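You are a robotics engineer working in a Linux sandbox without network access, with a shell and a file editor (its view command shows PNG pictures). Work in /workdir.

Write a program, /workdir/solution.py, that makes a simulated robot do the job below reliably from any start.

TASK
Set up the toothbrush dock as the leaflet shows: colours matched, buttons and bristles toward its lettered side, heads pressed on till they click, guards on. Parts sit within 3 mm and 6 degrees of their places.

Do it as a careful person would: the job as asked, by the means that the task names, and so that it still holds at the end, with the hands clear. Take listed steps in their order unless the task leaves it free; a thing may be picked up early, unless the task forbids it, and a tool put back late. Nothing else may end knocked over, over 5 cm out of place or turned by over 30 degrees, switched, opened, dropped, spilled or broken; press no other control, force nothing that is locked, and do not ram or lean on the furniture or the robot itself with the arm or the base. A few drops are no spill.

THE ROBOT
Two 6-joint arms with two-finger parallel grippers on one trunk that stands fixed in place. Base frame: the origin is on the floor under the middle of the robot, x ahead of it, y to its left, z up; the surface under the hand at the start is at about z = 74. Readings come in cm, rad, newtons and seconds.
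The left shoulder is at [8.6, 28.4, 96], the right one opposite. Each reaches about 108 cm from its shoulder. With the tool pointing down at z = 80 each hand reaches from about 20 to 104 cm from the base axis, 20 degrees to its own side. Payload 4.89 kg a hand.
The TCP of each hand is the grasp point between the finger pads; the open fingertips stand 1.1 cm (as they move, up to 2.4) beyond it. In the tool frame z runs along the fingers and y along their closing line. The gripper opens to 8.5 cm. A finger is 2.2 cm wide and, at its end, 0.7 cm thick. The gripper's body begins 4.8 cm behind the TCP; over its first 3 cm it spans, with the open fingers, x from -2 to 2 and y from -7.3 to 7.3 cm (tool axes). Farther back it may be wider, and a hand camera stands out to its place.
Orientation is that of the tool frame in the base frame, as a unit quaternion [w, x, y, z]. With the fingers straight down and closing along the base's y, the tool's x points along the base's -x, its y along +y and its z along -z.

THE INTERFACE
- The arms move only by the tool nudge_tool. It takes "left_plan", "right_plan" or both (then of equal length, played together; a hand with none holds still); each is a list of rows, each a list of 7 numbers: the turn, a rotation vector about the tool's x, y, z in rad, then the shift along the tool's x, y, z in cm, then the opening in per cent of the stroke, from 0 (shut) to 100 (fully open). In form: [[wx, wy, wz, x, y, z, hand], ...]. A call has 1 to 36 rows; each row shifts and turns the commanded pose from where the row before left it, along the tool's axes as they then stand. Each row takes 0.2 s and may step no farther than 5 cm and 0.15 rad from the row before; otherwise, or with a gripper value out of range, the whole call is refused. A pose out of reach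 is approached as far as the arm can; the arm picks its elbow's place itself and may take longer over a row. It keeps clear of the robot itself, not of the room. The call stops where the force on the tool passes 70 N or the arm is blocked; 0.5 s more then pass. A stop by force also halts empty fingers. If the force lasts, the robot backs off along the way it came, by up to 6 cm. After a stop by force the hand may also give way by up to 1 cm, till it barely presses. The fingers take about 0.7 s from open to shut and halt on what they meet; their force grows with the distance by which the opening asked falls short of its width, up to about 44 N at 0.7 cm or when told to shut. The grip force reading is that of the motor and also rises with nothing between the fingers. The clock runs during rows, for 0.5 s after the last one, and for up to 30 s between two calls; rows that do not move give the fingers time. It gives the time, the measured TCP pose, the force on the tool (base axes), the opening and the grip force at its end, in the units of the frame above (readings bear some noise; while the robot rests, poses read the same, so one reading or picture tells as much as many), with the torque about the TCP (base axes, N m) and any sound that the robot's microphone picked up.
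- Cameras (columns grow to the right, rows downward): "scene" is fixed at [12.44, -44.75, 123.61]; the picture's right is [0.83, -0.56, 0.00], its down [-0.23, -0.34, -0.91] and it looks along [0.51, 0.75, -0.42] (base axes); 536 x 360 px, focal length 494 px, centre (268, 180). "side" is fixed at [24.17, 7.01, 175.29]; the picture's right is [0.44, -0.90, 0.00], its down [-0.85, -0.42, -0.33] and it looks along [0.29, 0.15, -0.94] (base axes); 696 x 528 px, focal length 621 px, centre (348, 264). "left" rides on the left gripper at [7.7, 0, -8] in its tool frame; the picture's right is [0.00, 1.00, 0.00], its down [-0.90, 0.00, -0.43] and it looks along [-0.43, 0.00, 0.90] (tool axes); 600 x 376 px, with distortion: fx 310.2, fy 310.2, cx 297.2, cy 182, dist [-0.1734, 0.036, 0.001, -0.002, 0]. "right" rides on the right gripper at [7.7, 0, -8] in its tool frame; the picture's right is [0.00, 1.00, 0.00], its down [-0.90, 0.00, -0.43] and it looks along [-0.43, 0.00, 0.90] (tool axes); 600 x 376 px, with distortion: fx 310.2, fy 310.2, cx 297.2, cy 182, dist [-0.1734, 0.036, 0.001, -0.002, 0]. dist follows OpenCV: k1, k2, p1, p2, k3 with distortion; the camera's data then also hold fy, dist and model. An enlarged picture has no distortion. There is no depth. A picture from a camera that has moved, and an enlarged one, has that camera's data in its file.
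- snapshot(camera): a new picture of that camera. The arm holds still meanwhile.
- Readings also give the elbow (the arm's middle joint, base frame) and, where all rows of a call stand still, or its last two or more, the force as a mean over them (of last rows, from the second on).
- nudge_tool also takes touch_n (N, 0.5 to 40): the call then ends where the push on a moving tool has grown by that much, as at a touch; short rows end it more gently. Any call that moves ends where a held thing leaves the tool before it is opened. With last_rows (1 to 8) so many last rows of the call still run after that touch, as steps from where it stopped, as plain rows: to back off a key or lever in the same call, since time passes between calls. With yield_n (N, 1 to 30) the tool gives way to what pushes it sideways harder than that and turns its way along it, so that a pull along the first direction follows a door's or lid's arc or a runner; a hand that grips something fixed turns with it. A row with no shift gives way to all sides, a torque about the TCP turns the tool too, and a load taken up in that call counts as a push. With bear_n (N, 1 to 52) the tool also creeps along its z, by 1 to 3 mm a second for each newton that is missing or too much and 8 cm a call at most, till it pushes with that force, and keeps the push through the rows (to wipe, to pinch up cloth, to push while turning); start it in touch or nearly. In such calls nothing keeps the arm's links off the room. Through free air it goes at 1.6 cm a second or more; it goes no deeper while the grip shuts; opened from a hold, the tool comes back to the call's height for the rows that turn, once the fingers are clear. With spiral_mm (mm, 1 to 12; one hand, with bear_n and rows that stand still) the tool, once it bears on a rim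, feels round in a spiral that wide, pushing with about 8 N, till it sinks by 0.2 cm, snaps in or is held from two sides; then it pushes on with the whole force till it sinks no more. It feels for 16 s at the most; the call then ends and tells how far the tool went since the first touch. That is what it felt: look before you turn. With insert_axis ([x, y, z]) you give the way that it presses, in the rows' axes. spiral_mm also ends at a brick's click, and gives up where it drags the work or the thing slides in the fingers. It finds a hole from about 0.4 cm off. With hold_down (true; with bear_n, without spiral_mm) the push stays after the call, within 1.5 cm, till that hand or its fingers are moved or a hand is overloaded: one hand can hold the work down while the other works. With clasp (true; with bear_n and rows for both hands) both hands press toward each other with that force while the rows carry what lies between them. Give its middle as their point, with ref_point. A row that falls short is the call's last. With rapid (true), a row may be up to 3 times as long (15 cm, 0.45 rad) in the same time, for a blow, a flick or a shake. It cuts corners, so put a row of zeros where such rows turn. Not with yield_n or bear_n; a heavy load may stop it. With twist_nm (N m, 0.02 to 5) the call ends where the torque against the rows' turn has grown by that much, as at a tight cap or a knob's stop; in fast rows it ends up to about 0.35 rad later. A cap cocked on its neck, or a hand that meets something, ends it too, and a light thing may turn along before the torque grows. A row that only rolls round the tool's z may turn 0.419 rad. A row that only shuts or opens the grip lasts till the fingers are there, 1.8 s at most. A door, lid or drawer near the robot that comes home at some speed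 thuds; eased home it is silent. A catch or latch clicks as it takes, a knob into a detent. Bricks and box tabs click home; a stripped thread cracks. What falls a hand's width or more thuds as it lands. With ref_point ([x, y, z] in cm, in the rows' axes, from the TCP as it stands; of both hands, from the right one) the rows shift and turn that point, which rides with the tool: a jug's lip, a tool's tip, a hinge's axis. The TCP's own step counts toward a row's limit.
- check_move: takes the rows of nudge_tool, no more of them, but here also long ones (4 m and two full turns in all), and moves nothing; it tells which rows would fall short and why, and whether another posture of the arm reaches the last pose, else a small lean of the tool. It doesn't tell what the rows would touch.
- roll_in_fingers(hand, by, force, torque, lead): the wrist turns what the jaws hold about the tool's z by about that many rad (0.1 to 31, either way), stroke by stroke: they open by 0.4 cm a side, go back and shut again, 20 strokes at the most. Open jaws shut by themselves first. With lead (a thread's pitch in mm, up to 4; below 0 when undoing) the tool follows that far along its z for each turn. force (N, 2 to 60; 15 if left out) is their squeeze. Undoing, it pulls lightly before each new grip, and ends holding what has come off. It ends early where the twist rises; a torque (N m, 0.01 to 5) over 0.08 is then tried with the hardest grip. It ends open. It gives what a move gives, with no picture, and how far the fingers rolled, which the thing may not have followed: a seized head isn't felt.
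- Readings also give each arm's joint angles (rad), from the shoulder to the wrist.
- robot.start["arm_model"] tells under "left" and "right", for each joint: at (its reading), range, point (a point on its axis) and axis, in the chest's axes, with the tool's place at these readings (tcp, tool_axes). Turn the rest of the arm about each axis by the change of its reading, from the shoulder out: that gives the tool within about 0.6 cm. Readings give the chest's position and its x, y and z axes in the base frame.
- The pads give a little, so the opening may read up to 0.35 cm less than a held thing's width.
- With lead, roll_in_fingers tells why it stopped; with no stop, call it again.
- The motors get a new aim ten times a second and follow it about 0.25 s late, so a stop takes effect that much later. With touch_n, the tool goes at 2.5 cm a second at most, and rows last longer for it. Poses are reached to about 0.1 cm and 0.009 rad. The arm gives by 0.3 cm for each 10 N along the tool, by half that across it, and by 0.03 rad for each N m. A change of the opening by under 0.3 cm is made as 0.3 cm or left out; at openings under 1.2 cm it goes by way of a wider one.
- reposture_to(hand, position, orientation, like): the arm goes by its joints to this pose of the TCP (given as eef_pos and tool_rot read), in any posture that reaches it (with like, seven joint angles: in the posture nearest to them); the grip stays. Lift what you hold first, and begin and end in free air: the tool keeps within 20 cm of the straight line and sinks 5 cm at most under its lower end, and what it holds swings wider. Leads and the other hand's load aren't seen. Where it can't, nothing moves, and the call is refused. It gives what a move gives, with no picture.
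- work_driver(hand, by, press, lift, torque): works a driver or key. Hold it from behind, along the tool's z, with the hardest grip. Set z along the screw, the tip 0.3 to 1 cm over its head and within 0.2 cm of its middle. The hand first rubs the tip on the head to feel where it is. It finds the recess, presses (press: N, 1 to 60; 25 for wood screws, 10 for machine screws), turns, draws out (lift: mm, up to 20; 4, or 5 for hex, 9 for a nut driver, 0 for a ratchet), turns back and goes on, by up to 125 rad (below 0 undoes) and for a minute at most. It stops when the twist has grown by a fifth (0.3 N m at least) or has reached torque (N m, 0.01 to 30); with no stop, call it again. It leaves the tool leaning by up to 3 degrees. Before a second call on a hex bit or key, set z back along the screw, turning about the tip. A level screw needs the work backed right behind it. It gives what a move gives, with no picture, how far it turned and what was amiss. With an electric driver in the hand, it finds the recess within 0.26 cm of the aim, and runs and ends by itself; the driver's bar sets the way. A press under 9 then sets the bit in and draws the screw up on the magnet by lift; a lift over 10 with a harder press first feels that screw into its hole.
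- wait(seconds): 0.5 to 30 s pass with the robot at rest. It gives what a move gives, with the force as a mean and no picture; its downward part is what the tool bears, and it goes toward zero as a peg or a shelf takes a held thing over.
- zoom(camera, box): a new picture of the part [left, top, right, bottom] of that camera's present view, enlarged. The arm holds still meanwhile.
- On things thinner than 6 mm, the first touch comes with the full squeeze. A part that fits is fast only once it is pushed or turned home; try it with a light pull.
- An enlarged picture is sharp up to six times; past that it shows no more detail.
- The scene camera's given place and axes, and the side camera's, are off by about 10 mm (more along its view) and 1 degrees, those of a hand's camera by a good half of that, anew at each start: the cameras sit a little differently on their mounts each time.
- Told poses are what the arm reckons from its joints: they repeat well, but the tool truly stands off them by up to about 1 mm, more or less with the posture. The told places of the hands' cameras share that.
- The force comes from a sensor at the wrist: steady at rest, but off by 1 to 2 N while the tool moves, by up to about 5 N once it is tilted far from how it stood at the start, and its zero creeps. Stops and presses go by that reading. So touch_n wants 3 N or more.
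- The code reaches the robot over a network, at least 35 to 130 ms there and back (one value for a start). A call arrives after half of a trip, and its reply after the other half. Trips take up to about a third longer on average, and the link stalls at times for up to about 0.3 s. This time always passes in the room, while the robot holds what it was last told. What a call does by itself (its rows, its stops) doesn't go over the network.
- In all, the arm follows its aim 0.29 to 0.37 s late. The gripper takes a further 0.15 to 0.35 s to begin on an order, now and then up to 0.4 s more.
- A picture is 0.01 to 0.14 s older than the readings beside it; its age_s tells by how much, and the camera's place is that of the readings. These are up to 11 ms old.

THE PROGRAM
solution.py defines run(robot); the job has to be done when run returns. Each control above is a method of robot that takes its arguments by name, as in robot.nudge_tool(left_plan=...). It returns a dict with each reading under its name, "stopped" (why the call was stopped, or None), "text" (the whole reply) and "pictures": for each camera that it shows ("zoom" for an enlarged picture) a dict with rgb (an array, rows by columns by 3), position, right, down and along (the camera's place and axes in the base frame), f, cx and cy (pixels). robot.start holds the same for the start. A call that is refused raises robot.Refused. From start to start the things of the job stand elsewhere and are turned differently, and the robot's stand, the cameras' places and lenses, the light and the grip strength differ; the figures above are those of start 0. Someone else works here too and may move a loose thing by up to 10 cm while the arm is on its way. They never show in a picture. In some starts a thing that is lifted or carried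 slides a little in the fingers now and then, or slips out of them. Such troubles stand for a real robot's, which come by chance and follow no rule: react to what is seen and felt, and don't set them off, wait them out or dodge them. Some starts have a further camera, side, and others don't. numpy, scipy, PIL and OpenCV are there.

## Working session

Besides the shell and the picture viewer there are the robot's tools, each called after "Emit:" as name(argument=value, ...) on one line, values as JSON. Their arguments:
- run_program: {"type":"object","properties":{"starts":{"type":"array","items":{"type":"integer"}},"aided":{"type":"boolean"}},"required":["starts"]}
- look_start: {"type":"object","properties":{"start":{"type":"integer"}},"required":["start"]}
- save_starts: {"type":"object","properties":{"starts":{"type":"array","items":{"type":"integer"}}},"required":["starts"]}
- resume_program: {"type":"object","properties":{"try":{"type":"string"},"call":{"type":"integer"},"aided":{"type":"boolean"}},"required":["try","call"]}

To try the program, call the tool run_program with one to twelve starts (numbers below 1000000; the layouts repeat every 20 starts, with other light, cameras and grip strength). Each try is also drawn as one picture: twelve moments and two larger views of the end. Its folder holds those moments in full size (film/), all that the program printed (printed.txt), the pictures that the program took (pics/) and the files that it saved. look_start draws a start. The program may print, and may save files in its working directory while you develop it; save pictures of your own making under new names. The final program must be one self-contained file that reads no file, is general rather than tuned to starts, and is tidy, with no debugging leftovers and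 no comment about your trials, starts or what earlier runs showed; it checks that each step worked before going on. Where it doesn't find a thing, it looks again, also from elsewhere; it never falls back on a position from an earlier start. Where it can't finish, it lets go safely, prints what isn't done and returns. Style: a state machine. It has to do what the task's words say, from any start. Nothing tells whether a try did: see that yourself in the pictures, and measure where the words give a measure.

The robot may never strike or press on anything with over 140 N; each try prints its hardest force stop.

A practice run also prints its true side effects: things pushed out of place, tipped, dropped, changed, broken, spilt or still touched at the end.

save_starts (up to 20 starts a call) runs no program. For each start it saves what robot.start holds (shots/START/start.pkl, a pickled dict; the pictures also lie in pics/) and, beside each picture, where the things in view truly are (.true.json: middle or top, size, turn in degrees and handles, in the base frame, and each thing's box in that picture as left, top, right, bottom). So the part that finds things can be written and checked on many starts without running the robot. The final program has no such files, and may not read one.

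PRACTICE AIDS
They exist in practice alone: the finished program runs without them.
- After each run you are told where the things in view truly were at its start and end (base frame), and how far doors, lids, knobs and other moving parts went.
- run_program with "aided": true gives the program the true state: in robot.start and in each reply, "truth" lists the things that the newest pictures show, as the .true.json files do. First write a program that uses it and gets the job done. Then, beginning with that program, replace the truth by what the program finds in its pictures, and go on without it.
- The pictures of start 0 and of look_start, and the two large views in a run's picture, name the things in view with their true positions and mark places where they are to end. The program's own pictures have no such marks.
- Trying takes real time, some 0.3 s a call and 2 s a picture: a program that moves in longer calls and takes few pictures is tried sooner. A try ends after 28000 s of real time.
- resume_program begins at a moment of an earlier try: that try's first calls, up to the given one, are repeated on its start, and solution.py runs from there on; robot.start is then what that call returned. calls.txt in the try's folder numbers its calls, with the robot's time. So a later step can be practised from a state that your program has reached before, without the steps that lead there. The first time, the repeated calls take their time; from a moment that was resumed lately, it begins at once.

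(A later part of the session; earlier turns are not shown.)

```bash
cd /workdir; cat > summ.py <<'E'
import json,glob,pickle
import numpy as np
for s in range(20):
    th={}
    for f in glob.glob(f'shots/{s}/pics/*.true.json'):
        for t in json.load(open(f))['things']:
            th[(t['name'],tuple(t['centre']))]=t
    d=pickle.load(open(f'shots/{s}/start.pkl','rb'))
    print('==',s,d['left_eef_pos'],d['right_eef_pos'],d['chest position'],list(d['pictures']))
    for k in sorted(th):
        t=th[k]; print('   ',t['name'],t['centre'],t['size'],t['yaw'],t['tilt'],{a:b for a,b in t.items() if a not in('name','centre','size','yaw','tilt','box','foot_top_z')})
E
python3 summ.py
```

```text
== 0 [59.66, 38.48, 109.34] [37.18, -11.09, 108.63] [0.01, 0.02, 95.99] ['scene', 'right', 'left', 'side']
    blue marker ring [46.8, 53.5, 75.0] [2.0, 2.0, 0.8] -128.0 0 {}
    blue toothbrush handle [59.2, 48.6, 82.7] [2.7, 2.7, 16.3] -96.0 0 {}
    bristle guard [51.9, 2.4, 75.7] [1.8, 2.1, 2.3] 1.0 0 {}
    bristle guard [55.1, -5.6, 75.7] [1.8, 2.1, 2.3] -169.0 0 {}
    bristle guard [60.1, 2.9, 75.7] [1.8, 2.1, 2.3] -58.0 0 {}
    bristle guard [60.2, -3.5, 75.7] [1.8, 2.1, 2.3] -143.0 0 {}
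    brush head [64.5, 3.7, 78.4] [1.5, 1.9, 7.6] -89.0 0 {}
    brush head [64.7, -1.7, 78.4] [1.5, 1.9, 7.6] -89.0 0 {}
    brush head [64.8, -7.1, 78.4] [1.5, 1.9, 7.6] -89.0 0 {}
    green marker ring [56.0, 53.3, 75.0] [2.0, 2.0, 0.8] -102.0 0 {}
    green toothbrush handle [60.3, 59.7, 82.7] [2.7, 2.7, 16.3] -96.0 0 {}
    orange marker ring [58.4, 71.8, 74.4] [2.0, 2.0, 0.8] -109.0 0 {}
    orange toothbrush handle [58.6, 43.0, 82.7] [2.7, 2.7, 16.3] -96.0 0 {}
    purple marker ring [51.5, 52.8, 75.0] [2.0, 2.0, 0.8] 138.0 0 {}
    purple toothbrush handle [59.8, 54.1, 82.7] [2.7, 2.7, 16.3] -96.0 0 {}
    toothbrush dock [53.1, 22.4, 75.8] [25.0, 9.0, 3.6] -3.0 0 {}
== 1 [53.49, 16.8, 106.92] [40.15, -25.25, 108.47] [-0.01, 0.0, 96.01] ['scene', 'right', 'left', 'side']
    blue marker ring [52.4, 44.4, 75.0] [2.0, 2.0, 0.8] -69.0 0 {}
    blue toothbrush handle [62.8, 39.7, 82.7] [2.7, 2.7, 16.3] -90.0 0 {}
    bristle guard [50.1, -21.4, 75.7] [1.8, 2.1, 2.3] 165.0 0 {}
    bristle guard [51.1, -10.0, 75.7] [1.8, 2.1, 2.3] 162.0 0 {}
    bristle guard [53.0, -6.1, 75.7] [1.8, 2.1, 2.3] -127.0 0 {}
    bristle guard [54.6, -24.9, 75.7] [1.8, 2.1, 2.3] 50.0 0 {}
    brush head [63.1, -17.9, 78.4] [1.5, 1.9, 7.6] -96.0 0 {}
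    brush head [63.6, -12.5, 78.4] [1.5, 1.9, 7.6] -96.0 0 {}
    brush head [64.2, -7.2, 78.4] [1.5, 1.9, 7.6] -96.0 0 {}
    green marker ring [58.6, 39.8, 75.0] [2.0, 2.0, 0.8] -85.0 0 {}
    green toothbrush handle [62.8, 50.9, 82.7] [2.7, 2.7, 16.3] -90.0 0 {}
    orange marker ring [57.2, 60.9, 74.4] [2.0, 2.0, 0.8] -65.0 0 {}
    orange toothbrush handle [62.8, 34.1, 82.7] [2.7, 2.7, 16.3] -90.0 0 {}
    purple marker ring [50.4, 38.3, 75.0] [2.0, 2.0, 0.8] 175.0 0 {}
    purple toothbrush handle [62.8, 45.3, 82.7] [2.7, 2.7, 16.3] -90.0 0 {}
    toothbrush dock [54.1, 24.0, 75.8] [25.0, 9.0, 3.6] -180.0 0 {}
== 2 [52.96, 26.67, 109.95] [43.26, -19.62, 99.22] [-0.02, 0.0, 96.0] ['scene', 'right', 'left', 'side']
    blue marker ring [68.5, 57.1, 75.0] [2.0, 2.0, 0.8] -165.0 0 {}
    blue toothbrush handle [72.8, 44.7, 82.7] [2.7, 2.7, 16.3] -90.0 0 {}
    bristle guard [58.2, -9.1, 75.7] [1.8, 2.1, 2.3] 95.0 0 {}
    bristle guard [64.3, -18.5, 75.7] [1.8, 2.1, 2.3] -120.0 0 {}
    bristle guard [66.0, -4.7, 75.7] [1.8, 2.1, 2.3] 23.0 0 {}
    bristle guard [75.6, -4.5, 75.7] [1.8, 2.1, 2.3] -74.0 0 {}
    brush head [70.4, -12.4, 78.4] [1.5, 1.9, 7.6] -100.0 0 {}
    brush head [71.3, -7.1, 78.4] [1.5, 1.9, 7.6] -100.0 0 {}
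    brush head [72.3, -1.8, 78.4] [1.5, 1.9, 7.6] -100.0 0 {}
    green marker ring [67.4, 40.7, 75.0] [2.0, 2.0, 0.8] -2.0 0 {}
    green toothbrush handle [72.8, 55.9, 82.7] [2.7, 2.7, 16.3] -90.0 0 {}
    orange marker ring [55.4, 51.8, 74.4] [2.0, 2.0, 0.8] 77.0 0 {}
    orange toothbrush handle [72.8, 39.1, 82.7] [2.7, 2.7, 16.3] -90.0 0 {}
    purple marker ring [69.0, 51.1, 75.0] [2.0, 2.0, 0.8] -80.0 0 {}
    purple toothbrush handle [72.8, 50.3, 82.7] [2.7, 2.7, 16.3] -90.0 0 {}
    toothbrush dock [68.0, 19.6, 75.8] [25.0, 9.0, 3.6] 138.0 0 {}
== 3 [54.14, 26.32, 107.2] [43.58, -18.84, 101.26] [0.02, -0.0, 95.99] ['scene', 'right', 'left', 'side']
    blue marker ring [50.4, 50.1, 75.0] [2.0, 2.0, 0.8] -9.0 0 {}
    blue toothbrush handle [62.2, 44.7, 82.7] [2.7, 2.7, 16.3] -87.0 0 {}
    bristle guard [50.8, 0.6, 75.7] [1.8, 2.1, 2.3] 119.0 0 {}
    bristle guard [53.0, -6.1, 75.7] [1.8, 2.1, 2.3] 142.0 0 {}
    bristle guard [53.1, -11.3, 75.7] [1.8, 2.1, 2.3] -84.0 0 {}
    bristle guard [56.9, -5.1, 75.7] [1.8, 2.1, 2.3] 117.0 0 {}
    brush head [62.1, -12.2, 78.4] [1.5, 1.9, 7.6] -90.0 0 {}
    brush head [62.1, -6.8, 78.4] [1.5, 1.9, 7.6] -90.0 0 {}
    brush head [62.1, -1.4, 78.4] [1.5, 1.9, 7.6] -90.0 0 {}
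    green marker ring [62.4, 33.9, 74.4] [2.0, 2.0, 0.8] 134.0 0 {}
    green toothbrush handle [61.5, 55.9, 82.7] [2.7, 2.7, 16.3] -87.0 0 {}
    orange marker ring [54.9, 52.3, 75.0] [2.0, 2.0, 0.8] -46.0 0 {}
    orange toothbrush handle [62.5, 39.2, 82.7] [2.7, 2.7, 16.3] -87.0 0 {}
    purple marker ring [50.6, 41.4, 75.0] [2.0, 2.0, 0.8] -163.0 0 {}
    purple toothbrush handle [61.9, 50.3, 82.7] [2.7, 2.7, 16.3] -87.0 0 {}
    toothbrush dock [62.3, 19.3, 75.8] [25.0, 9.0, 3.6] 33.0 0 {}
== 4 [53.35, 17.18, 106.4] [51.4, -22.28, 101.3] [-0.01, -0.01, 96.01] ['scene', 'right', 'left', 'side']
    blue marker ring [65.6, 49.4, 75.0] [2.0, 2.0, 0.8] 35.0 0 {}
    blue toothbrush handle [77.8, 49.7, 82.7] [2.7, 2.7, 16.3] -90.0 0 {}
    bristle guard [66.8, -16.0, 75.7] [1.8, 2.1, 2.3] -13.0 0 {}
    bristle guard [70.2, -3.4, 75.7] [1.8, 2.1, 2.3] -122.0 0 {}
    bristle guard [70.9, -15.1, 75.7] [1.8, 2.1, 2.3] 76.0 0 {}
    bristle guard [80.6, -11.3, 75.7] [1.8, 2.1, 2.3] -20.0 0 {}
    brush head [74.5, 3.0, 78.4] [1.5, 1.9, 7.6] -81.0 0 {}
    brush head [75.4, -2.4, 78.4] [1.5, 1.9, 7.6] -81.0 0 {}
    brush head [76.2, -7.7, 78.4] [1.5, 1.9, 7.6] -81.0 0 {}
    green marker ring [64.6, 45.8, 75.0] [2.0, 2.0, 0.8] 1.0 0 {}
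    green toothbrush handle [77.8, 60.9, 82.7] [2.7, 2.7, 16.3] -90.0 0 {}
    orange marker ring [60.0, 67.6, 74.4] [2.0, 2.0, 0.8] -178.0 0 {}
    orange toothbrush handle [77.8, 44.1, 82.7] [2.7, 2.7, 16.3] -90.0 0 {}
    purple marker ring [73.8, 55.6, 75.0] [2.0, 2.0, 0.8] -176.0 0 {}
    purple toothbrush handle [77.8, 55.3, 82.7] [2.7, 2.7, 16.3] -90.0 0 {}
    toothbrush dock [70.9, 24.0, 75.8] [25.0, 9.0, 3.6] -170.0 0 {}
== 5 [53.21, 17.52, 106.65] [47.22, -36.56, 102.58] [-0.01, 0.02, 96.0] ['scene', 'right', 'left', 'side']
    blue marker ring [65.1, 32.2, 75.0] [2.0, 2.0, 0.8] 172.0 0 {}
    blue toothbrush handle [70.2, 33.3, 82.7] [2.7, 2.7, 16.3] -95.0 0 {}
    bristle guard [60.6, -20.8, 75.7] [1.8, 2.1, 2.3] -28.0 0 {}
    bristle guard [66.8, -10.5, 75.7] [1.8, 2.1, 2.3] -71.0 0 {}
    bristle guard [67.6, -15.1, 75.7] [1.8, 2.1, 2.3] -171.0 0 {}
    bristle guard [69.5, -29.0, 75.7] [1.8, 2.1, 2.3] 35.0 0 {}
    brush head [72.0, -11.4, 78.4] [1.5, 1.9, 7.6] -86.0 0 {}
    brush head [72.4, -16.8, 78.4] [1.5, 1.9, 7.6] -86.0 0 {}
    brush head [72.7, -22.2, 78.4] [1.5, 1.9, 7.6] -86.0 0 {}
    green marker ring [64.6, 37.0, 75.0] [2.0, 2.0, 0.8] -83.0 0 {}
    green toothbrush handle [71.1, 44.5, 82.7] [2.7, 2.7, 16.3] -95.0 0 {}
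    orange marker ring [62.0, 46.4, 75.0] [2.0, 2.0, 0.8] -180.0 0 {}
    orange toothbrush handle [69.7, 27.7, 82.7] [2.7, 2.7, 16.3] -95.0 0 {}
    purple marker ring [62.2, 27.1, 75.0] [2.0, 2.0, 0.8] -118.0 0 {}
    purple toothbrush handle [70.7, 38.9, 82.7] [2.7, 2.7, 16.3] -95.0 0 {}
    toothbrush dock [69.3, 8.8, 75.8] [25.0, 9.0, 3.6] 37.0 0 {}
== 6 [66.28, 25.72, 107.11] [39.6, -26.13, 110.12] [0.02, -0.01, 96.0] ['scene', 'right', 'left', 'side']
    blue marker ring [53.1, 31.6, 75.0] [2.0, 2.0, 0.8] -14.0 0 {}
    blue toothbrush handle [57.8, 39.7, 82.7] [2.7, 2.7, 16.3] -90.0 0 {}
    bristle guard [45.4, -17.9, 75.7] [1.8, 2.1, 2.3] 76.0 0 {}
    bristle guard [51.5, -19.3, 75.7] [1.8, 2.1, 2.3] -91.0 0 {}
    bristle guard [51.5, -8.0, 75.7] [1.8, 2.1, 2.3] -126.0 0 {}
    bristle guard [60.5, -14.3, 75.7] [1.8, 2.1, 2.3] -166.0 0 {}
    brush head [57.1, -17.2, 78.4] [1.5, 1.9, 7.6] -90.0 0 {}
    brush head [57.1, -11.8, 78.4] [1.5, 1.9, 7.6] -90.0 0 {}
    brush head [57.1, -6.4, 78.4] [1.5, 1.9, 7.6] -90.0 0 {}
    green marker ring [53.3, 41.8, 75.0] [2.0, 2.0, 0.8] 106.0 0 {}
    green toothbrush handle [57.8, 50.9, 82.7] [2.7, 2.7, 16.3] -90.0 0 {}
    orange marker ring [50.9, 67.1, 74.4] [2.0, 2.0, 0.8] 25.0 0 {}
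    orange toothbrush handle [57.8, 34.1, 82.7] [2.7, 2.7, 16.3] -90.0 0 {}
    purple marker ring [44.5, 38.9, 75.0] [2.0, 2.0, 0.8] -34.0 0 {}
    purple toothbrush handle [57.8, 45.3, 82.7] [2.7, 2.7, 16.3] -90.0 0 {}
    toothbrush dock [54.5, 18.6, 75.8] [25.0, 9.0, 3.6] -155.0 0 {}
== 7 [53.98, 15.23, 103.61] [51.33, -22.56, 107.23] [0.0, -0.0, 95.99] ['scene', 'right', 'left', 'side']
    blue marker ring [69.4, 43.9, 75.0] [2.0, 2.0, 0.8] -23.0 0 {}
    blue toothbrush handle [77.8, 44.7, 82.7] [2.7, 2.7, 16.3] -90.0 0 {}
    bristle guard [61.3, -23.7, 75.1] [1.8, 2.1, 2.3] 176.0 0 {}
    bristle guard [66.7, -14.3, 75.7] [1.8, 2.1, 2.3] 1.0 0 {}
    bristle guard [72.5, -14.9, 75.7] [1.8, 2.1, 2.3] 149.0 0 {}
    bristle guard [75.7, 1.2, 75.7] [1.8, 2.1, 2.3] -64.0 0 {}
    brush head [78.3, -12.3, 78.4] [1.5, 1.9, 7.6] -96.0 0 {}
    brush head [78.8, -6.9, 78.4] [1.5, 1.9, 7.6] -96.0 0 {}
    brush head [79.3, -1.6, 78.4] [1.5, 1.9, 7.6] -96.0 0 {}
    green marker ring [59.2, 38.2, 74.4] [2.0, 2.0, 0.8] 83.0 0 {}
    green toothbrush handle [77.8, 55.9, 82.7] [2.7, 2.7, 16.3] -90.0 0 {}
    orange marker ring [65.9, 62.5, 74.4] [2.0, 2.0, 0.8] -164.0 0 {}
    orange toothbrush handle [77.8, 39.1, 82.7] [2.7, 2.7, 16.3] -90.0 0 {}
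    purple marker ring [64.4, 47.3, 75.0] [2.0, 2.0, 0.8] -75.0 0 {}
    purple toothbrush handle [77.8, 50.3, 82.7] [2.7, 2.7, 16.3] -90.0 0 {}
    toothbrush dock [71.3, 14.8, 75.8] [25.0, 9.0, 3.6] 174.0 0 {}
== 8 [54.26, 14.11, 107.53] [48.3, -28.36, 106.84] [-0.01, -0.01, 95.99] ['scene', 'right', 'left', 'side']
    blue marker ring [54.6, 36.2, 75.0] [2.0, 2.0, 0.8] 115.0 0 {}
    blue toothbrush handle [67.8, 39.7, 82.7] [2.7, 2.7, 16.3] -90.0 0 {}
    bristle guard [52.0, -19.3, 75.7] [1.8, 2.1, 2.3] -57.0 0 {}
    bristle guard [53.4, -13.7, 75.7] [1.8, 2.1, 2.3] -3.0 0 {}
    bristle guard [55.2, -24.8, 75.7] [1.8, 2.1, 2.3] 135.0 0 {}
    bristle guard [59.5, -8.3, 75.7] [1.8, 2.1, 2.3] 92.0 0 {}
    brush head [63.2, -19.0, 78.4] [1.5, 1.9, 7.6] -101.0 0 {}
    brush head [64.2, -13.7, 78.4] [1.5, 1.9, 7.6] -101.0 0 {}
    brush head [65.2, -8.4, 78.4] [1.5, 1.9, 7.6] -101.0 0 {}
    green marker ring [61.7, 34.2, 75.0] [2.0, 2.0, 0.8] 51.0 0 {}
    green toothbrush handle [67.8, 50.9, 82.7] [2.7, 2.7, 16.3] -90.0 0 {}
    orange marker ring [47.2, 47.4, 74.4] [2.0, 2.0, 0.8] 0.0 0 {}
    orange toothbrush handle [67.8, 34.1, 82.7] [2.7, 2.7, 16.3] -90.0 0 {}
    purple marker ring [60.1, 39.1, 75.0] [2.0, 2.0, 0.8] 59.0 0 {}
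    purple toothbrush handle [67.8, 45.3, 82.7] [2.7, 2.7, 16.3] -90.0 0 {}
    toothbrush dock [57.3, 14.3, 75.8] [25.0, 9.0, 3.6] -114.0 0 {}
== 9 [56.45, 29.01, 103.38] [51.11, -22.94, 110.04] [-0.0, -0.01, 95.99] ['scene', 'right', 'left', 'side']
    blue marker ring [76.3, 51.2, 75.0] [2.0, 2.0, 0.8] 2.0 0 {}
    blue toothbrush handle [72.8, 44.7, 82.7] [2.7, 2.7, 16.3] -90.0 0 {}
    bristle guard [60.3, -2.5, 75.7] [1.8, 2.1, 2.3] 12.0 0 {}
    bristle guard [60.7, -19.5, 75.7] [1.8, 2.1, 2.3] -161.0 0 {}
    bristle guard [67.0, -11.3, 75.7] [1.8, 2.1, 2.3] -153.0 0 {}
    bristle guard [67.8, -3.7, 75.7] [1.8, 2.1, 2.3] -167.0 0 {}
    brush head [72.1, -12.2, 78.4] [1.5, 1.9, 7.6] -90.0 0 {}
    brush head [72.1, -6.8, 78.4] [1.5, 1.9, 7.6] -90.0 0 {}
    brush head [72.1, -1.4, 78.4] [1.5, 1.9, 7.6] -90.0 0 {}
    green marker ring [64.8, 43.1, 75.0] [2.0, 2.0, 0.8] -28.0 0 {}
    green toothbrush handle [72.8, 55.9, 82.7] [2.7, 2.7, 16.3] -90.0 0 {}
    orange marker ring [59.5, 55.8, 75.0] [2.0, 2.0, 0.8] 28.0 0 {}
    orange toothbrush handle [72.8, 39.1, 82.7] [2.7, 2.7, 16.3] -90.0 0 {}
    purple marker ring [68.4, 38.3, 75.0] [2.0, 2.0, 0.8] 18.0 0 {}
    purple toothbrush handle [72.8, 50.3, 82.7] [2.7, 2.7, 16.3] -90.0 0 {}
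    toothbrush dock [67.3, 19.0, 75.8] [25.0, 9.0, 3.6] 151.0 0 {}
== 10 [64.65, 23.96, 102.83] [42.6, -20.83, 107.01] [-0.01, -0.02, 95.99] ['scene', 'right', 'left', 'side']
    blue marker ring [53.2, 40.5, 75.0] [2.0, 2.0, 0.8] -7.0 0 {}
    blue toothbrush handle [66.1, 44.7, 82.7] [2.7, 2.7, 16.3] -90.0 0 {}
    bristle guard [52.4, -14.8, 75.7] [1.8, 2.1, 2.3] -94.0 0 {}
    bristle guard [56.6, -14.3, 75.7] [1.8, 2.1, 2.3] -3.0 0 {}
    bristle guard [56.6, -0.8, 75.7] [1.8, 2.1, 2.3] -17.0 0 {}
    bristle guard [60.7, -12.1, 75.7] [1.8, 2.1, 2.3] 26.0 0 {}
    brush head [65.5, -13.1, 78.4] [1.5, 1.9, 7.6] -101.0 0 {}
    brush head [66.5, -7.8, 78.4] [1.5, 1.9, 7.6] -101.0 0 {}
    brush head [67.6, -2.5, 78.4] [1.5, 1.9, 7.6] -101.0 0 {}
    green marker ring [52.7, 49.0, 75.0] [2.0, 2.0, 0.8] -153.0 0 {}
    green toothbrush handle [66.1, 55.9, 82.7] [2.7, 2.7, 16.3] -90.0 0 {}
    orange marker ring [60.4, 61.0, 74.4] [2.0, 2.0, 0.8] -73.0 0 {}
    orange toothbrush handle [66.1, 39.1, 82.7] [2.7, 2.7, 16.3] -90.0 0 {}
    purple marker ring [58.9, 48.6, 75.0] [2.0, 2.0, 0.8] -19.0 0 {}
    purple toothbrush handle [66.1, 50.3, 82.7] [2.7, 2.7, 16.3] -90.0 0 {}
    toothbrush dock [63.1, 14.8, 75.8] [25.0, 9.0, 3.6] 169.0 0 {}
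== 11 [55.15, 10.02, 105.28] [45.53, -32.57, 102.47] [-0.0, 0.0, 95.99] ['scene', 'right', 'left', 'side']
    blue marker ring [61.4, 32.9, 75.0] [2.0, 2.0, 0.8] 169.0 0 {}
    blue toothbrush handle [72.8, 39.7, 82.7] [2.7, 2.7, 16.3] -90.0 0 {}
    bristle guard [59.8, -19.5, 75.7] [1.8, 2.1, 2.3] 25.0 0 {}
    bristle guard [65.4, -16.1, 75.7] [1.8, 2.1, 2.3] -76.0 0 {}
    bristle guard [65.6, -23.8, 75.7] [1.8, 2.1, 2.3] -27.0 0 {}
    bristle guard [75.5, -15.4, 75.7] [1.8, 2.1, 2.3] -118.0 0 {}
    brush head [71.6, -18.6, 78.4] [1.5, 1.9, 7.6] -96.0 0 {}
    brush head [72.2, -13.3, 78.4] [1.5, 1.9, 7.6] -96.0 0 {}
    brush head [72.8, -7.9, 78.4] [1.5, 1.9, 7.6] -96.0 0 {}
    green marker ring [67.2, 42.9, 75.0] [2.0, 2.0, 0.8] 25.0 0 {}
    green toothbrush handle [72.8, 50.9, 82.7] [2.7, 2.7, 16.3] -90.0 0 {}
    orange marker ring [54.0, 54.0, 74.4] [2.0, 2.0, 0.8] 49.0 0 {}
    orange toothbrush handle [72.8, 34.1, 82.7] [2.7, 2.7, 16.3] -90.0 0 {}
    purple marker ring [67.9, 31.6, 75.0] [2.0, 2.0, 0.8] -9.0 0 {}
    purple toothbrush handle [72.8, 45.3, 82.7] [2.7, 2.7, 16.3] -90.0 0 {}
    toothbrush dock [62.8, 15.3, 75.8] [25.0, 9.0, 3.6] 140.0 0 {}
== 12 [52.11, 20.68, 100.47] [40.75, -24.29, 100.85] [-0.01, 0.0, 96.01] ['scene', 'right', 'left', 'side']
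    blue marker ring [62.2, 40.3, 75.0] [2.0, 2.0, 0.8] -18.0 0 {}
    blue toothbrush handle [67.8, 44.7, 82.7] [2.7, 2.7, 16.3] -90.0 0 {}
    bristle guard [56.3, -6.3, 75.7] [1.8, 2.1, 2.3] 180.0 0 {}
    bristle guard [60.4, -8.4, 75.7] [1.8, 2.1, 2.3] -165.0 0 {}
    bristle guard [63.6, -19.6, 75.7] [1.8, 2.1, 2.3] 166.0 0 {}
    bristle guard [70.5, -13.4, 75.7] [1.8, 2.1, 2.3] 11.0 0 {}
    brush head [64.4, -1.6, 78.4] [1.5, 1.9, 7.6] -81.0 0 {}
    brush head [65.2, -6.9, 78.4] [1.5, 1.9, 7.6] -81.0 0 {}
    brush head [66.0, -12.3, 78.4] [1.5, 1.9, 7.6] -81.0 0 {}
    green marker ring [66.3, 33.6, 74.4] [2.0, 2.0, 0.8] -84.0 0 {}
    green toothbrush handle [67.8, 55.9, 82.7] [2.7, 2.7, 16.3] -90.0 0 {}
    orange marker ring [49.4, 60.7, 74.4] [2.0, 2.0, 0.8] 130.0 0 {}
    orange toothbrush handle [67.8, 39.1, 82.7] [2.7, 2.7, 16.3] -90.0 0 {}
    purple marker ring [59.1, 46.1, 75.0] [2.0, 2.0, 0.8] 73.0 0 {}
    purple toothbrush handle [67.8, 50.3, 82.7] [2.7, 2.7, 16.3] -90.0 0 {}
    toothbrush dock [60.7, 13.8, 75.8] [25.0, 9.0, 3.6] -4.0 0 {}
== 13 [56.38, 27.05, 100.98] [36.26, -13.91, 99.58] [-0.01, -0.01, 96.0] ['scene', 'right', 'left', 'side']
    blue marker ring [61.5, 51.4, 75.0] [2.0, 2.0, 0.8] 49.0 0 {}
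    blue toothbrush handle [67.8, 54.7, 82.7] [2.7, 2.7, 16.3] -90.0 0 {}
    bristle guard [51.9, 3.2, 74.9] [1.8, 2.1, 2.3] 179.0 90 {}
    bristle guard [62.4, -4.3, 75.7] [1.8, 2.1, 2.3] 125.0 0 {}
    bristle guard [63.2, 6.7, 75.7] [1.8, 2.1, 2.3] 42.0 0 {}
    bristle guard [63.8, -10.8, 75.7] [1.8, 2.1, 2.3] 42.0 0 {}
    brush head [68.6, -4.0, 78.4] [1.5, 1.9, 7.6] -92.0 0 {}
    brush head [68.9, 1.4, 78.4] [1.5, 1.9, 7.6] -92.0 0 {}
    brush head [69.1, 6.8, 78.4] [1.5, 1.9, 7.6] -92.0 0 {}
    green marker ring [61.5, 55.7, 75.0] [2.0, 2.0, 0.8] 96.0 0 {}
    green toothbrush handle [67.8, 65.9, 82.7] [2.7, 2.7, 16.3] -90.0 0 {}
    orange marker ring [63.0, 72.9, 74.4] [2.0, 2.0, 0.8] -106.0 0 {}
    orange toothbrush handle [67.8, 49.1, 82.7] [2.7, 2.7, 16.3] -90.0 0 {}
    purple marker ring [58.3, 47.2, 75.0] [2.0, 2.0, 0.8] -52.0 0 {}
    purple toothbrush handle [67.8, 60.3, 82.7] [2.7, 2.7, 16.3] -90.0 0 {}
    toothbrush dock [60.0, 31.5, 75.8] [25.0, 9.0, 3.6] 138.0 0 {}
== 14 [62.6, 20.77, 100.49] [40.36, -24.94, 102.47] [-0.01, -0.0, 96.01] ['scene', 'right', 'left', 'side']
    blue marker ring [52.3, 32.4, 75.0] [2.0, 2.0, 0.8] 17.0 0 {}
    blue toothbrush handle [57.8, 39.7, 82.7] [2.7, 2.7, 16.3] -90.0 0 {}
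    bristle guard [45.1, -17.5, 75.7] [1.8, 2.1, 2.3] -113.0 0 {}
    bristle guard [48.0, -7.9, 75.7] [1.8, 2.1, 2.3] 38.0 0 {}
    bristle guard [52.1, -25.0, 75.7] [1.8, 2.1, 2.3] -49.0 0 {}
    bristle guard [52.1, -19.2, 75.7] [1.8, 2.1, 2.3] 84.0 0 {}
    brush head [57.1, -17.2, 78.4] [1.5, 1.9, 7.6] -90.0 0 {}
    brush head [57.1, -11.8, 78.4] [1.5, 1.9, 7.6] -90.0 0 {}
    brush head [57.1, -6.4, 78.4] [1.5, 1.9, 7.6] -90.0 0 {}
    green marker ring [45.8, 44.9, 75.0] [2.0, 2.0, 0.8] 122.0 0 {}
    green toothbrush handle [57.8, 50.9, 82.7] [2.7, 2.7, 16.3] -90.0 0 {}
    orange marker ring [48.4, 57.8, 74.4] [2.0, 2.0, 0.8] -28.0 0 {}
    orange toothbrush handle [57.8, 34.1, 82.7] [2.7, 2.7, 16.3] -90.0 0 {}
    purple marker ring [52.2, 42.5, 75.0] [2.0, 2.0, 0.8] -93.0 0 {}
    purple toothbrush handle [57.8, 45.3, 82.7] [2.7, 2.7, 16.3] -90.0 0 {}
    toothbrush dock [55.6, 18.7, 75.8] [25.0, 9.0, 3.6] -166.0 0 {}
== 15 [53.18, 17.69, 107.09] [50.2, -24.92, 107.08] [0.01, -0.0, 96.02] ['scene', 'right', 'left', 'side']
    blue marker ring [54.4, 34.5, 75.0] [2.0, 2.0, 0.8] -113.0 0 {}
    blue toothbrush handle [67.8, 39.7, 82.7] [2.7, 2.7, 16.3] -90.0 0 {}
    bristle guard [59.9, -13.4, 75.7] [1.8, 2.1, 2.3] 130.0 0 {}
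    bristle guard [60.5, -18.3, 75.7] [1.8, 2.1, 2.3] 59.0 0 {}
    bristle guard [60.9, -22.9, 75.7] [1.8, 2.1, 2.3] 11.0 0 {}
    bristle guard [64.2, -13.1, 75.7] [1.8, 2.1, 2.3] -24.0 0 {}
    brush head [68.3, -17.7, 78.4] [1.5, 1.9, 7.6] -100.0 0 {}
    brush head [69.2, -12.4, 78.4] [1.5, 1.9, 7.6] -100.0 0 {}
    brush head [70.1, -7.1, 78.4] [1.5, 1.9, 7.6] -100.0 0 {}
    green marker ring [64.1, 38.7, 75.0] [2.0, 2.0, 0.8] 179.0 0 {}
    green toothbrush handle [67.8, 50.9, 82.7] [2.7, 2.7, 16.3] -90.0 0 {}
    orange marker ring [56.1, 60.4, 74.4] [2.0, 2.0, 0.8] 60.0 0 {}
    orange toothbrush handle [67.8, 34.1, 82.7] [2.7, 2.7, 16.3] -90.0 0 {}
    purple marker ring [51.7, 40.2, 74.4] [2.0, 2.0, 0.8] 37.0 0 {}
    purple toothbrush handle [67.8, 45.3, 82.7] [2.7, 2.7, 16.3] -90.0 0 {}
    toothbrush dock [64.9, 9.8, 75.8] [25.0, 9.0, 3.6] -178.0 0 {}
== 16 [67.81, 20.97, 99.36] [43.65, -18.59, 101.69] [-0.01, 0.01, 96.01] ['scene', 'right', 'left', 'side']
    blue marker ring [61.1, 33.9, 74.4] [2.0, 2.0, 0.8] -161.0 0 {}
    blue toothbrush handle [67.8, 44.7, 82.7] [2.7, 2.7, 16.3] -90.0 0 {}
    bristle guard [58.3, -1.3, 75.7] [1.8, 2.1, 2.3] -168.0 0 {}
    bristle guard [63.8, -12.2, 75.7] [1.8, 2.1, 2.3] -84.0 0 {}
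    bristle guard [63.8, -2.3, 75.7] [1.8, 2.1, 2.3] 133.0 0 {}
    bristle guard [64.6, -18.5, 75.7] [1.8, 2.1, 2.3] -21.0 0 {}
    brush head [67.7, -1.1, 78.4] [1.5, 1.9, 7.6] -86.0 0 {}
    brush head [68.1, -6.5, 78.4] [1.5, 1.9, 7.6] -86.0 0 {}
    brush head [68.5, -11.8, 78.4] [1.5, 1.9, 7.6] -86.0 0 {}
    green marker ring [54.8, 48.9, 75.0] [2.0, 2.0, 0.8] -146.0 0 {}
    green toothbrush handle [67.8, 55.9, 82.7] [2.7, 2.7, 16.3] -90.0 0 {}
    orange marker ring [47.6, 55.5, 74.4] [2.0, 2.0, 0.8] -12.0 0 {}
    orange toothbrush handle [67.8, 39.1, 82.7] [2.7, 2.7, 16.3] -90.0 0 {}
    purple marker ring [63.5, 40.2, 75.0] [2.0, 2.0, 0.8] -160.0 0 {}
    purple toothbrush handle [67.8, 50.3, 82.7] [2.7, 2.7, 16.3] -90.0 0 {}
    toothbrush dock [65.5, 18.8, 75.8] [25.0, 9.0, 3.6] 127.0 0 {}
== 17 [62.7, 20.48, 103.63] [43.26, -19.32, 106.69] [0.01, 0.0, 96.01] ['scene', 'right', 'left', 'side']
    blue marker ring [56.3, 40.7, 75.0] [2.0, 2.0, 0.8] 76.0 0 {}
    blue toothbrush handle [67.7, 44.6, 82.7] [2.7, 2.7, 16.3] -90.0 0 {}
    bristle guard [53.8, 5.6, 75.0] [1.8, 2.1, 2.3] -141.0 90 {}
    bristle guard [57.0, -15.5, 75.7] [1.8, 2.1, 2.3] 125.0 0 {}
    bristle guard [60.5, -3.0, 75.7] [1.8, 2.1, 2.3] -16.0 0 {}
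    bristle guard [65.1, -18.2, 75.7] [1.8, 2.1, 2.3] -27.0 0 {}
    brush head [69.0, -13.4, 78.4] [1.5, 1.9, 7.6] -96.0 0 {}
    brush head [69.5, -8.0, 78.4] [1.5, 1.9, 7.6] -96.0 0 {}
    brush head [70.0, -2.7, 78.4] [1.5, 1.9, 7.6] -96.0 0 {}
    green marker ring [62.7, 33.8, 74.4] [2.0, 2.0, 0.8] 37.0 0 {}
    green toothbrush handle [67.7, 55.8, 82.7] [2.7, 2.7, 16.3] -90.0 0 {}
    orange marker ring [60.7, 58.4, 75.0] [2.0, 2.0, 0.8] 137.0 0 {}
    orange toothbrush handle [67.7, 39.0, 82.7] [2.7, 2.7, 16.3] -90.0 0 {}
    purple marker ring [59.9, 45.6, 75.0] [2.0, 2.0, 0.8] -78.0 0 {}
    purple toothbrush handle [67.7, 50.2, 82.7] [2.7, 2.7, 16.3] -90.0 0 {}
    toothbrush dock [57.6, 20.1, 75.8] [25.0, 9.0, 3.6] 23.0 0 {}
== 18 [64.45, 5.24, 99.77] [46.68, -30.94, 109.94] [-0.01, 0.0, 96.0] ['scene', 'right', 'left', 'side']
    blue marker ring [53.2, 31.3, 75.0] [2.0, 2.0, 0.8] 30.0 0 {}
    blue toothbrush handle [57.8, 34.7, 82.7] [2.7, 2.7, 16.3] -90.0 0 {}
    bristle guard [45.1, -19.2, 75.7] [1.8, 2.1, 2.3] -28.0 0 {}
    bristle guard [45.4, -24.4, 75.7] [1.8, 2.1, 2.3] 25.0 0 {}
    bristle guard [50.1, -17.5, 75.7] [1.8, 2.1, 2.3] -121.0 0 {}
    bristle guard [53.5, -27.5, 75.7] [1.8, 2.1, 2.3] -55.0 0 {}
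    brush head [56.7, -11.9, 78.4] [1.5, 1.9, 7.6] -85.0 0 {}
    brush head [57.2, -17.3, 78.4] [1.5, 1.9, 7.6] -85.0 0 {}
    brush head [57.7, -22.7, 78.4] [1.5, 1.9, 7.6] -85.0 0 {}
    green marker ring [52.0, 27.0, 75.0] [2.0, 2.0, 0.8] -171.0 0 {}
    green toothbrush handle [57.8, 45.9, 82.7] [2.7, 2.7, 16.3] -90.0 0 {}
    orange marker ring [46.7, 53.0, 74.4] [2.0, 2.0, 0.8] -4.0 0 {}
    orange toothbrush handle [57.8, 29.1, 82.7] [2.7, 2.7, 16.3] -90.0 0 {}
    purple marker ring [46.0, 30.3, 75.0] [2.0, 2.0, 0.8] 80.0 0 {}
    purple toothbrush handle [57.8, 40.3, 82.7] [2.7, 2.7, 16.3] -90.0 0 {}
    toothbrush dock [52.8, 10.0, 75.8] [25.0, 9.0, 3.6] 32.0 0 {}
== 19 [49.19, 26.83, 109.38] [36.25, -13.63, 107.11] [0.0, -0.0, 96.01] ['scene', 'right', 'left', 'side']
    blue marker ring [61.5, 48.5, 75.0] [2.0, 2.0, 0.8] 9.0 0 {}
    blue toothbrush handle [67.8, 49.7, 82.7] [2.7, 2.7, 16.3] -90.0 0 {}
    bristle guard [57.8, -1.9, 75.7] [1.8, 2.1, 2.3] -87.0 0 {}
    bristle guard [59.2, -7.0, 75.7] [1.8, 2.1, 2.3] 3.0 0 {}
    bristle guard [62.5, 0.9, 75.7] [1.8, 2.1, 2.3] -138.0 0 {}
    bristle guard [70.6, 3.3, 75.7] [1.8, 2.1, 2.3] -99.0 0 {}
    brush head [66.9, 3.9, 78.4] [1.5, 1.9, 7.6] -87.0 0 {}
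    brush head [67.1, -1.5, 78.4] [1.5, 1.9, 7.6] -87.0 0 {}
    brush head [67.4, -6.9, 78.4] [1.5, 1.9, 7.6] -87.0 0 {}
    green marker ring [67.6, 38.7, 74.4] [2.0, 2.0, 0.8] 47.0 0 {}
    green toothbrush handle [67.8, 60.9, 82.7] [2.7, 2.7, 16.3] -90.0 0 {}
    orange marker ring [54.3, 67.8, 74.4] [2.0, 2.0, 0.8] 42.0 0 {}
    orange toothbrush handle [67.8, 44.1, 82.7] [2.7, 2.7, 16.3] -90.0 0 {}
    purple marker ring [54.9, 46.1, 75.0] [2.0, 2.0, 0.8] 150.0 0 {}
    purple toothbrush handle [67.8, 55.3, 82.7] [2.7, 2.7, 16.3] -90.0 0 {}
    toothbrush dock [66.3, 20.4, 75.8] [25.0, 9.0, 3.6] 7.0 0 {}
```

```bash
cd /workdir; cat > solution.py <<'E'
def run(robot):
    print(robot.start.get('truth'))
    r=robot.zoom(camera='side',box=[290,0,600,220])
    print(r['text'])
    print({k:v for k,v in r['pictures']['zoom'].items() if k!='rgb'}, r['pictures']['zoom']['rgb'].shape)
    robot.zoom(camera='scene',box=[280,60,510,270])
    robot.zoom(camera='side',box=[100,100,290,280])
    robot.zoom(camera='side',box=[260,190,420,360])
    robot.zoom(camera='side',box=[420,220,600,390])
    robot.zoom(camera='scene',box=[290,220,480,360])
    robot.zoom(camera='scene',box=[170,210,330,310])
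    robot.zoom(camera='scene',box=[130,100,260,230])
E
python3 - <<'E'
from PIL import Image
W=Image.new('RGB',(696*3,528*2))
for i,s in enumerate([1,2,3,8,13,17]):
    W.paste(Image.open(f'/workdir/shots/{s}/pics/000_side.png'),((i%3)*696,(i//3)*528))
W.save('/workdir/m.png')
E
```

```text
(no output)
```

Emit:
run_program(starts=[0], aided=true)

```text
start 0: the program ran to its end; ended at 1 s after 8 calls; force stops 0; side effects: none; picture: runs/002_start0/film.png
truly, at the start (base frame, cm): toothbrush dock middle [53.1, 22.4, 75.8], turned -3.0 degrees; blue toothbrush handle middle [59.2, 48.6, 82.7], turned -96.0 degrees; blue marker ring middle [46.8, 53.5, 75.0], turned -128.0 degrees; bristle guard middle [60.2, -3.5, 75.7], turned -143.0 degrees; green toothbrush handle middle [60.3, 59.7, 82.7], turned -96.0 degrees; green marker ring middle [56.0, 53.3, 75.0], turned -102.0 degrees; bristle guard middle [51.9, 2.4, 75.7], turned 1.0 degrees; orange toothbrush handle middle [58.6, 43.0, 82.7], turned -96.0 degrees; orange marker ring middle [58.4, 71.8, 74.4], turned -109.0 degrees; bristle guard middle [55.1, -5.6, 75.7], turned -169.0 degrees; purple toothbrush handle middle [59.8, 54.1, 82.7], turned -96.0 degrees; purple marker ring middle [51.5, 52.8, 75.0], turned 138.0 degrees; bristle guard middle [60.1, 2.9, 75.7], turned -58.0 degrees; brush head middle [64.5, 3.7, 78.4], turned -89.0 degrees; brush head middle [64.7, -1.7, 78.4], turned -89.0 degrees; brush head middle [64.8, -7.1, 78.4], turned -89.0 degrees
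truly, at the end (base frame, cm): toothbrush dock middle [53.1, 22.4, 75.8], turned -3.0 degrees; blue toothbrush handle middle [59.2, 48.6, 82.7], turned -96.0 degrees; blue marker ring middle [46.8, 53.5, 75.0], turned -128.0 degrees; bristle guard middle [60.2, -3.5, 75.7], turned -143.0 degrees; green toothbrush handle middle [60.3, 59.7, 82.7], turned -96.0 degrees; green marker ring middle [56.0, 53.3, 75.0], turned -102.0 degrees; bristle guard middle [51.9, 2.4, 75.7], turned 1.0 degrees; orange toothbrush handle middle [58.6, 43.0, 82.7], turned -96.0 degrees; orange marker ring middle [58.4, 71.8, 74.4], turned -109.0 degrees; bristle guard middle [55.1, -5.6, 75.7], turned -169.0 degrees; purple toothbrush handle middle [59.8, 54.1, 82.7], turned -96.0 degrees; purple marker ring middle [51.5, 52.8, 75.0], turned 138.0 degrees; bristle guard middle [60.1, 2.9, 75.7], turned -58.0 degrees; brush head middle [64.5, 3.7, 78.4], turned -89.0 degrees; brush head middle [64.7, -1.7, 78.4], turned -89.0 degrees; brush head middle [64.8, -7.1, 78.4], turned -89.0 degrees
toothbrush dock', 'centre': [53.1, 22.4, 75.8], 'size': [25.0, 9.0, 3.6], 'yaw': -3.0, 'tilt': 0, 'foot_top_z': [74.0, 77.6]}, {'name': 'blue toothbrush handle', 'centre': [59.2, 48.6, 82.7], 'size': [2.7, 2.7, 16.3], 'yaw': -96.0, 'tilt': 0, 'foot_top_z': [74.6, 90.9]}, {'name': 'blue marker ring', 'centre': [46.8, 53.5, 75.0], 'size': [2.0, 2.0, 0.8], 'yaw': -128.0, 'tilt': 0, 'foot_top_z': [74.6, 75.4]}, {'name': 'bristle guard', 'centre': [60.2, -3.5, 75.7], 'size': [1.8, 2.1, 2.3], 'yaw': -143.0, 'tilt': 0, 'foot_top_z': [74.6, 76.9]}, {'name': 'green toothbrush handle', 'centre': [60.3, 59.7, 82.7], 'size': [2.7, 2.7, 16.3], 'yaw': -96.0, 'tilt': 0, 'foot_top_z': [74.6, 90.9]}, {'name': 'green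 marker ring', 'centre': [56.0, 53.3, 75.0], 'size': [2.0, 2.0, 0.8], 'yaw': -102.0, 'tilt': 0, 'foot_top_z': [74.6, 75.4]}, {'name': 'bristle guard', 'centre': [51.9, 2.4, 75.7], 'size': [1.8, 2.1, 2.3], 'yaw': 1.0, 'tilt': 0, 'foot_top_z': [74.6, 76.9]}, {'name': 'orange toothbrush handle', 'centre': [58.6, 43.0, 82.7], 'size': [2.7, 2.7, 16.3], 'yaw': -96.0, 'tilt': 0, 'foot_top_z': [74.6, 90.9]}, {'name': 'orange marker ring', 'centre': [58.4, 71.8, 74.4], 'size': [2.0, 2.0, 0.8], 'yaw': -109.0, 'tilt': 0, 'foot_top_z': [74.0, 74.8]}, {'name': 'bristle guard', 'centre': [55.1, -5.6, 75.7], 'size': [1.8, 2.1, 2.3], 'yaw': -169.0, 'tilt': 0, 'foot_top_z': [74.6, 76.9]}, {'name': 'purple toothbrush handle', 'centre': [59.8, 54.1, 82.7], 'size': [2.7, 2.7, 16.3], 'yaw': -96.0, 'tilt': 0, 'foot_top_z': [74.6, 90.9]}, {'name': 'purple marker ring', 'centre': [51.5, 52.8, 75.0], 'size': [2.0, 2.0, 0.8], 'yaw': 138.0, 'tilt': 0, 'foot_top_z': [74.6, 75.4]}, {'name': 'bristle guard', 'centre': [60.1, 2.9, 75.7], 'size': [1.8, 2.1, 2.3], 'yaw': -58.0, 'tilt': 0, 'foot_top_z': [74.6, 76.9]}, {'name': 'brush head', 'centre': [64.5, 3.7, 78.4], 'size': [1.5, 1.9, 7.6], 'yaw': -89.0, 'tilt': 0, 'foot_top_z': [74.6, 82.2]}, {'name': 'brush head', 'centre': [64.7, -1.7, 78.4], 'size': [1.5, 1.9, 7.6], 'yaw': -89.0, 'tilt': 0, 'foot_top_z': [74.6, 82.2]}, {'name': 'brush head', 'centre': [64.8, -7.1, 78.4], 'size': [1.5, 1.9, 7.6], 'yaw': -89.0, 'tilt': 0, 'foot_top_z': [74.6, 82.2]}]
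2.25 times; it has an f, cx and cy of its own
{'position': array([ 24.17,   7.01, 175.29]), 'right': array([ 0.4449, -0.8956,  0.    ]), 'down': array([-0.8461, -0.4203, -0.3277]), 'along': array([ 0.2935,  0.1458, -0.9448]), 'f': 1393.3, 'cx': 130.2, 'cy': 592.7, 'age_s': 0.136} (528, 696, 3)
```

View /workdir/m.png

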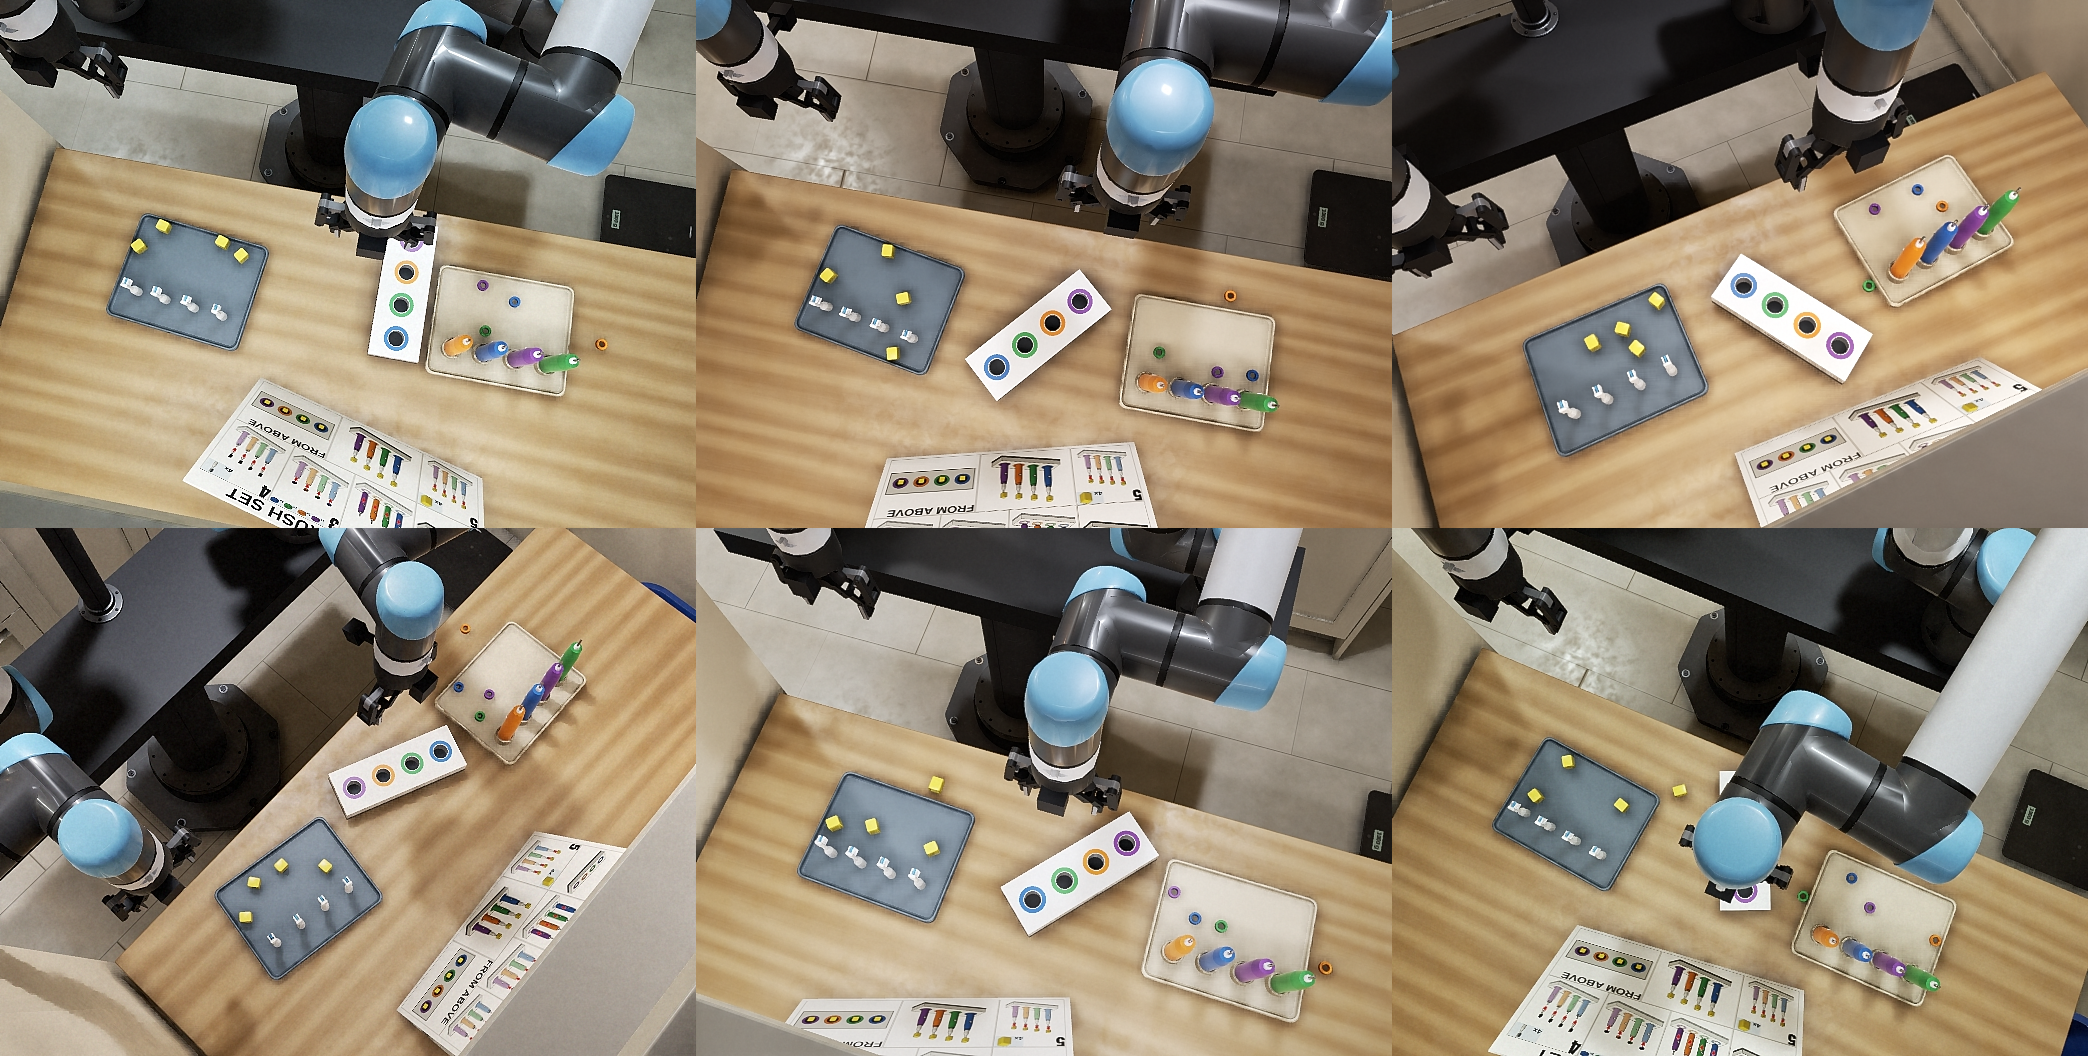

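```bash
cd /workdir; ls -R runs/002_start0; cat runs/002_start0/calls.txt
```

```text
runs/002_start0:
calls.txt
film
film.png
pics
printed.txt
solution.py

runs/002_start0/film:
00_0s.png
01_0s.png
02_0s.png
03_0s.png
04_0s.png
05_0s.png
06_1s.png
07_1s.png
08_1s.png
09_1s.png
10_1s.png
11_1s.png

runs/002_start0/pics:
000_left.json
000_left.png
000_right.json
000_right.png
000_scene.json
000_scene.png
000_side.json
000_side.png
001_zoom.json
001_zoom.png
002_zoom.json
002_zoom.png
003_zoom.json
003_zoom.png
004_zoom.json
004_zoom.png
005_zoom.json
005_zoom.png
006_zoom.json
006_zoom.png
007_zoom.json
007_zoom.png
008_zoom.json
008_zoom.png
1 0.1 s zoom
2 0.2 s zoom
3 0.2 s zoom
4 0.3 s zoom
5 0.4 s zoom
6 0.5 s zoom
7 0.6 s zoom
8 0.7 s zoom
```

```bash
cd /workdir; cat > mont.py <<'E'
import sys
from PIL import Image, ImageDraw
def mont(files,cols,out='/workdir/m.png',scale=1.0):
    ims=[Image.open(f).convert('RGB') if isinstance(f,str) else Image.fromarray(f) for f in files]
    ims=[i.resize((int(i.width*scale),int(i.height*scale)),Image.LANCZOS) for i in ims]
    w=max(i.width for i in ims);h=max(i.height for i in ims)
    W=Image.new('RGB',(w*cols,h*((len(ims)+cols-1)//cols)))
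    for k,i in enumerate(ims):
        W.paste(i,((k%cols)*w,(k//cols)*h))
        if isinstance(files[k],str): ImageDraw.Draw(W).text(((k%cols)*w+2,(k//cols)*h+2),files[k].split('/')[-1],fill=(255,0,255))
    W.save(out)
if __name__=='__main__':
    mont(sys.argv[3:],int(sys.argv[1]),scale=float(sys.argv[2]))
E
python3 mont.py 2 1.4 runs/002_start0/pics/00[12]_zoom.png; cp m.png m1.png; python3 mont.py 3 1 runs/002_start0/pics/00[3-8]_zoom.png
```

```text
(no output)
```

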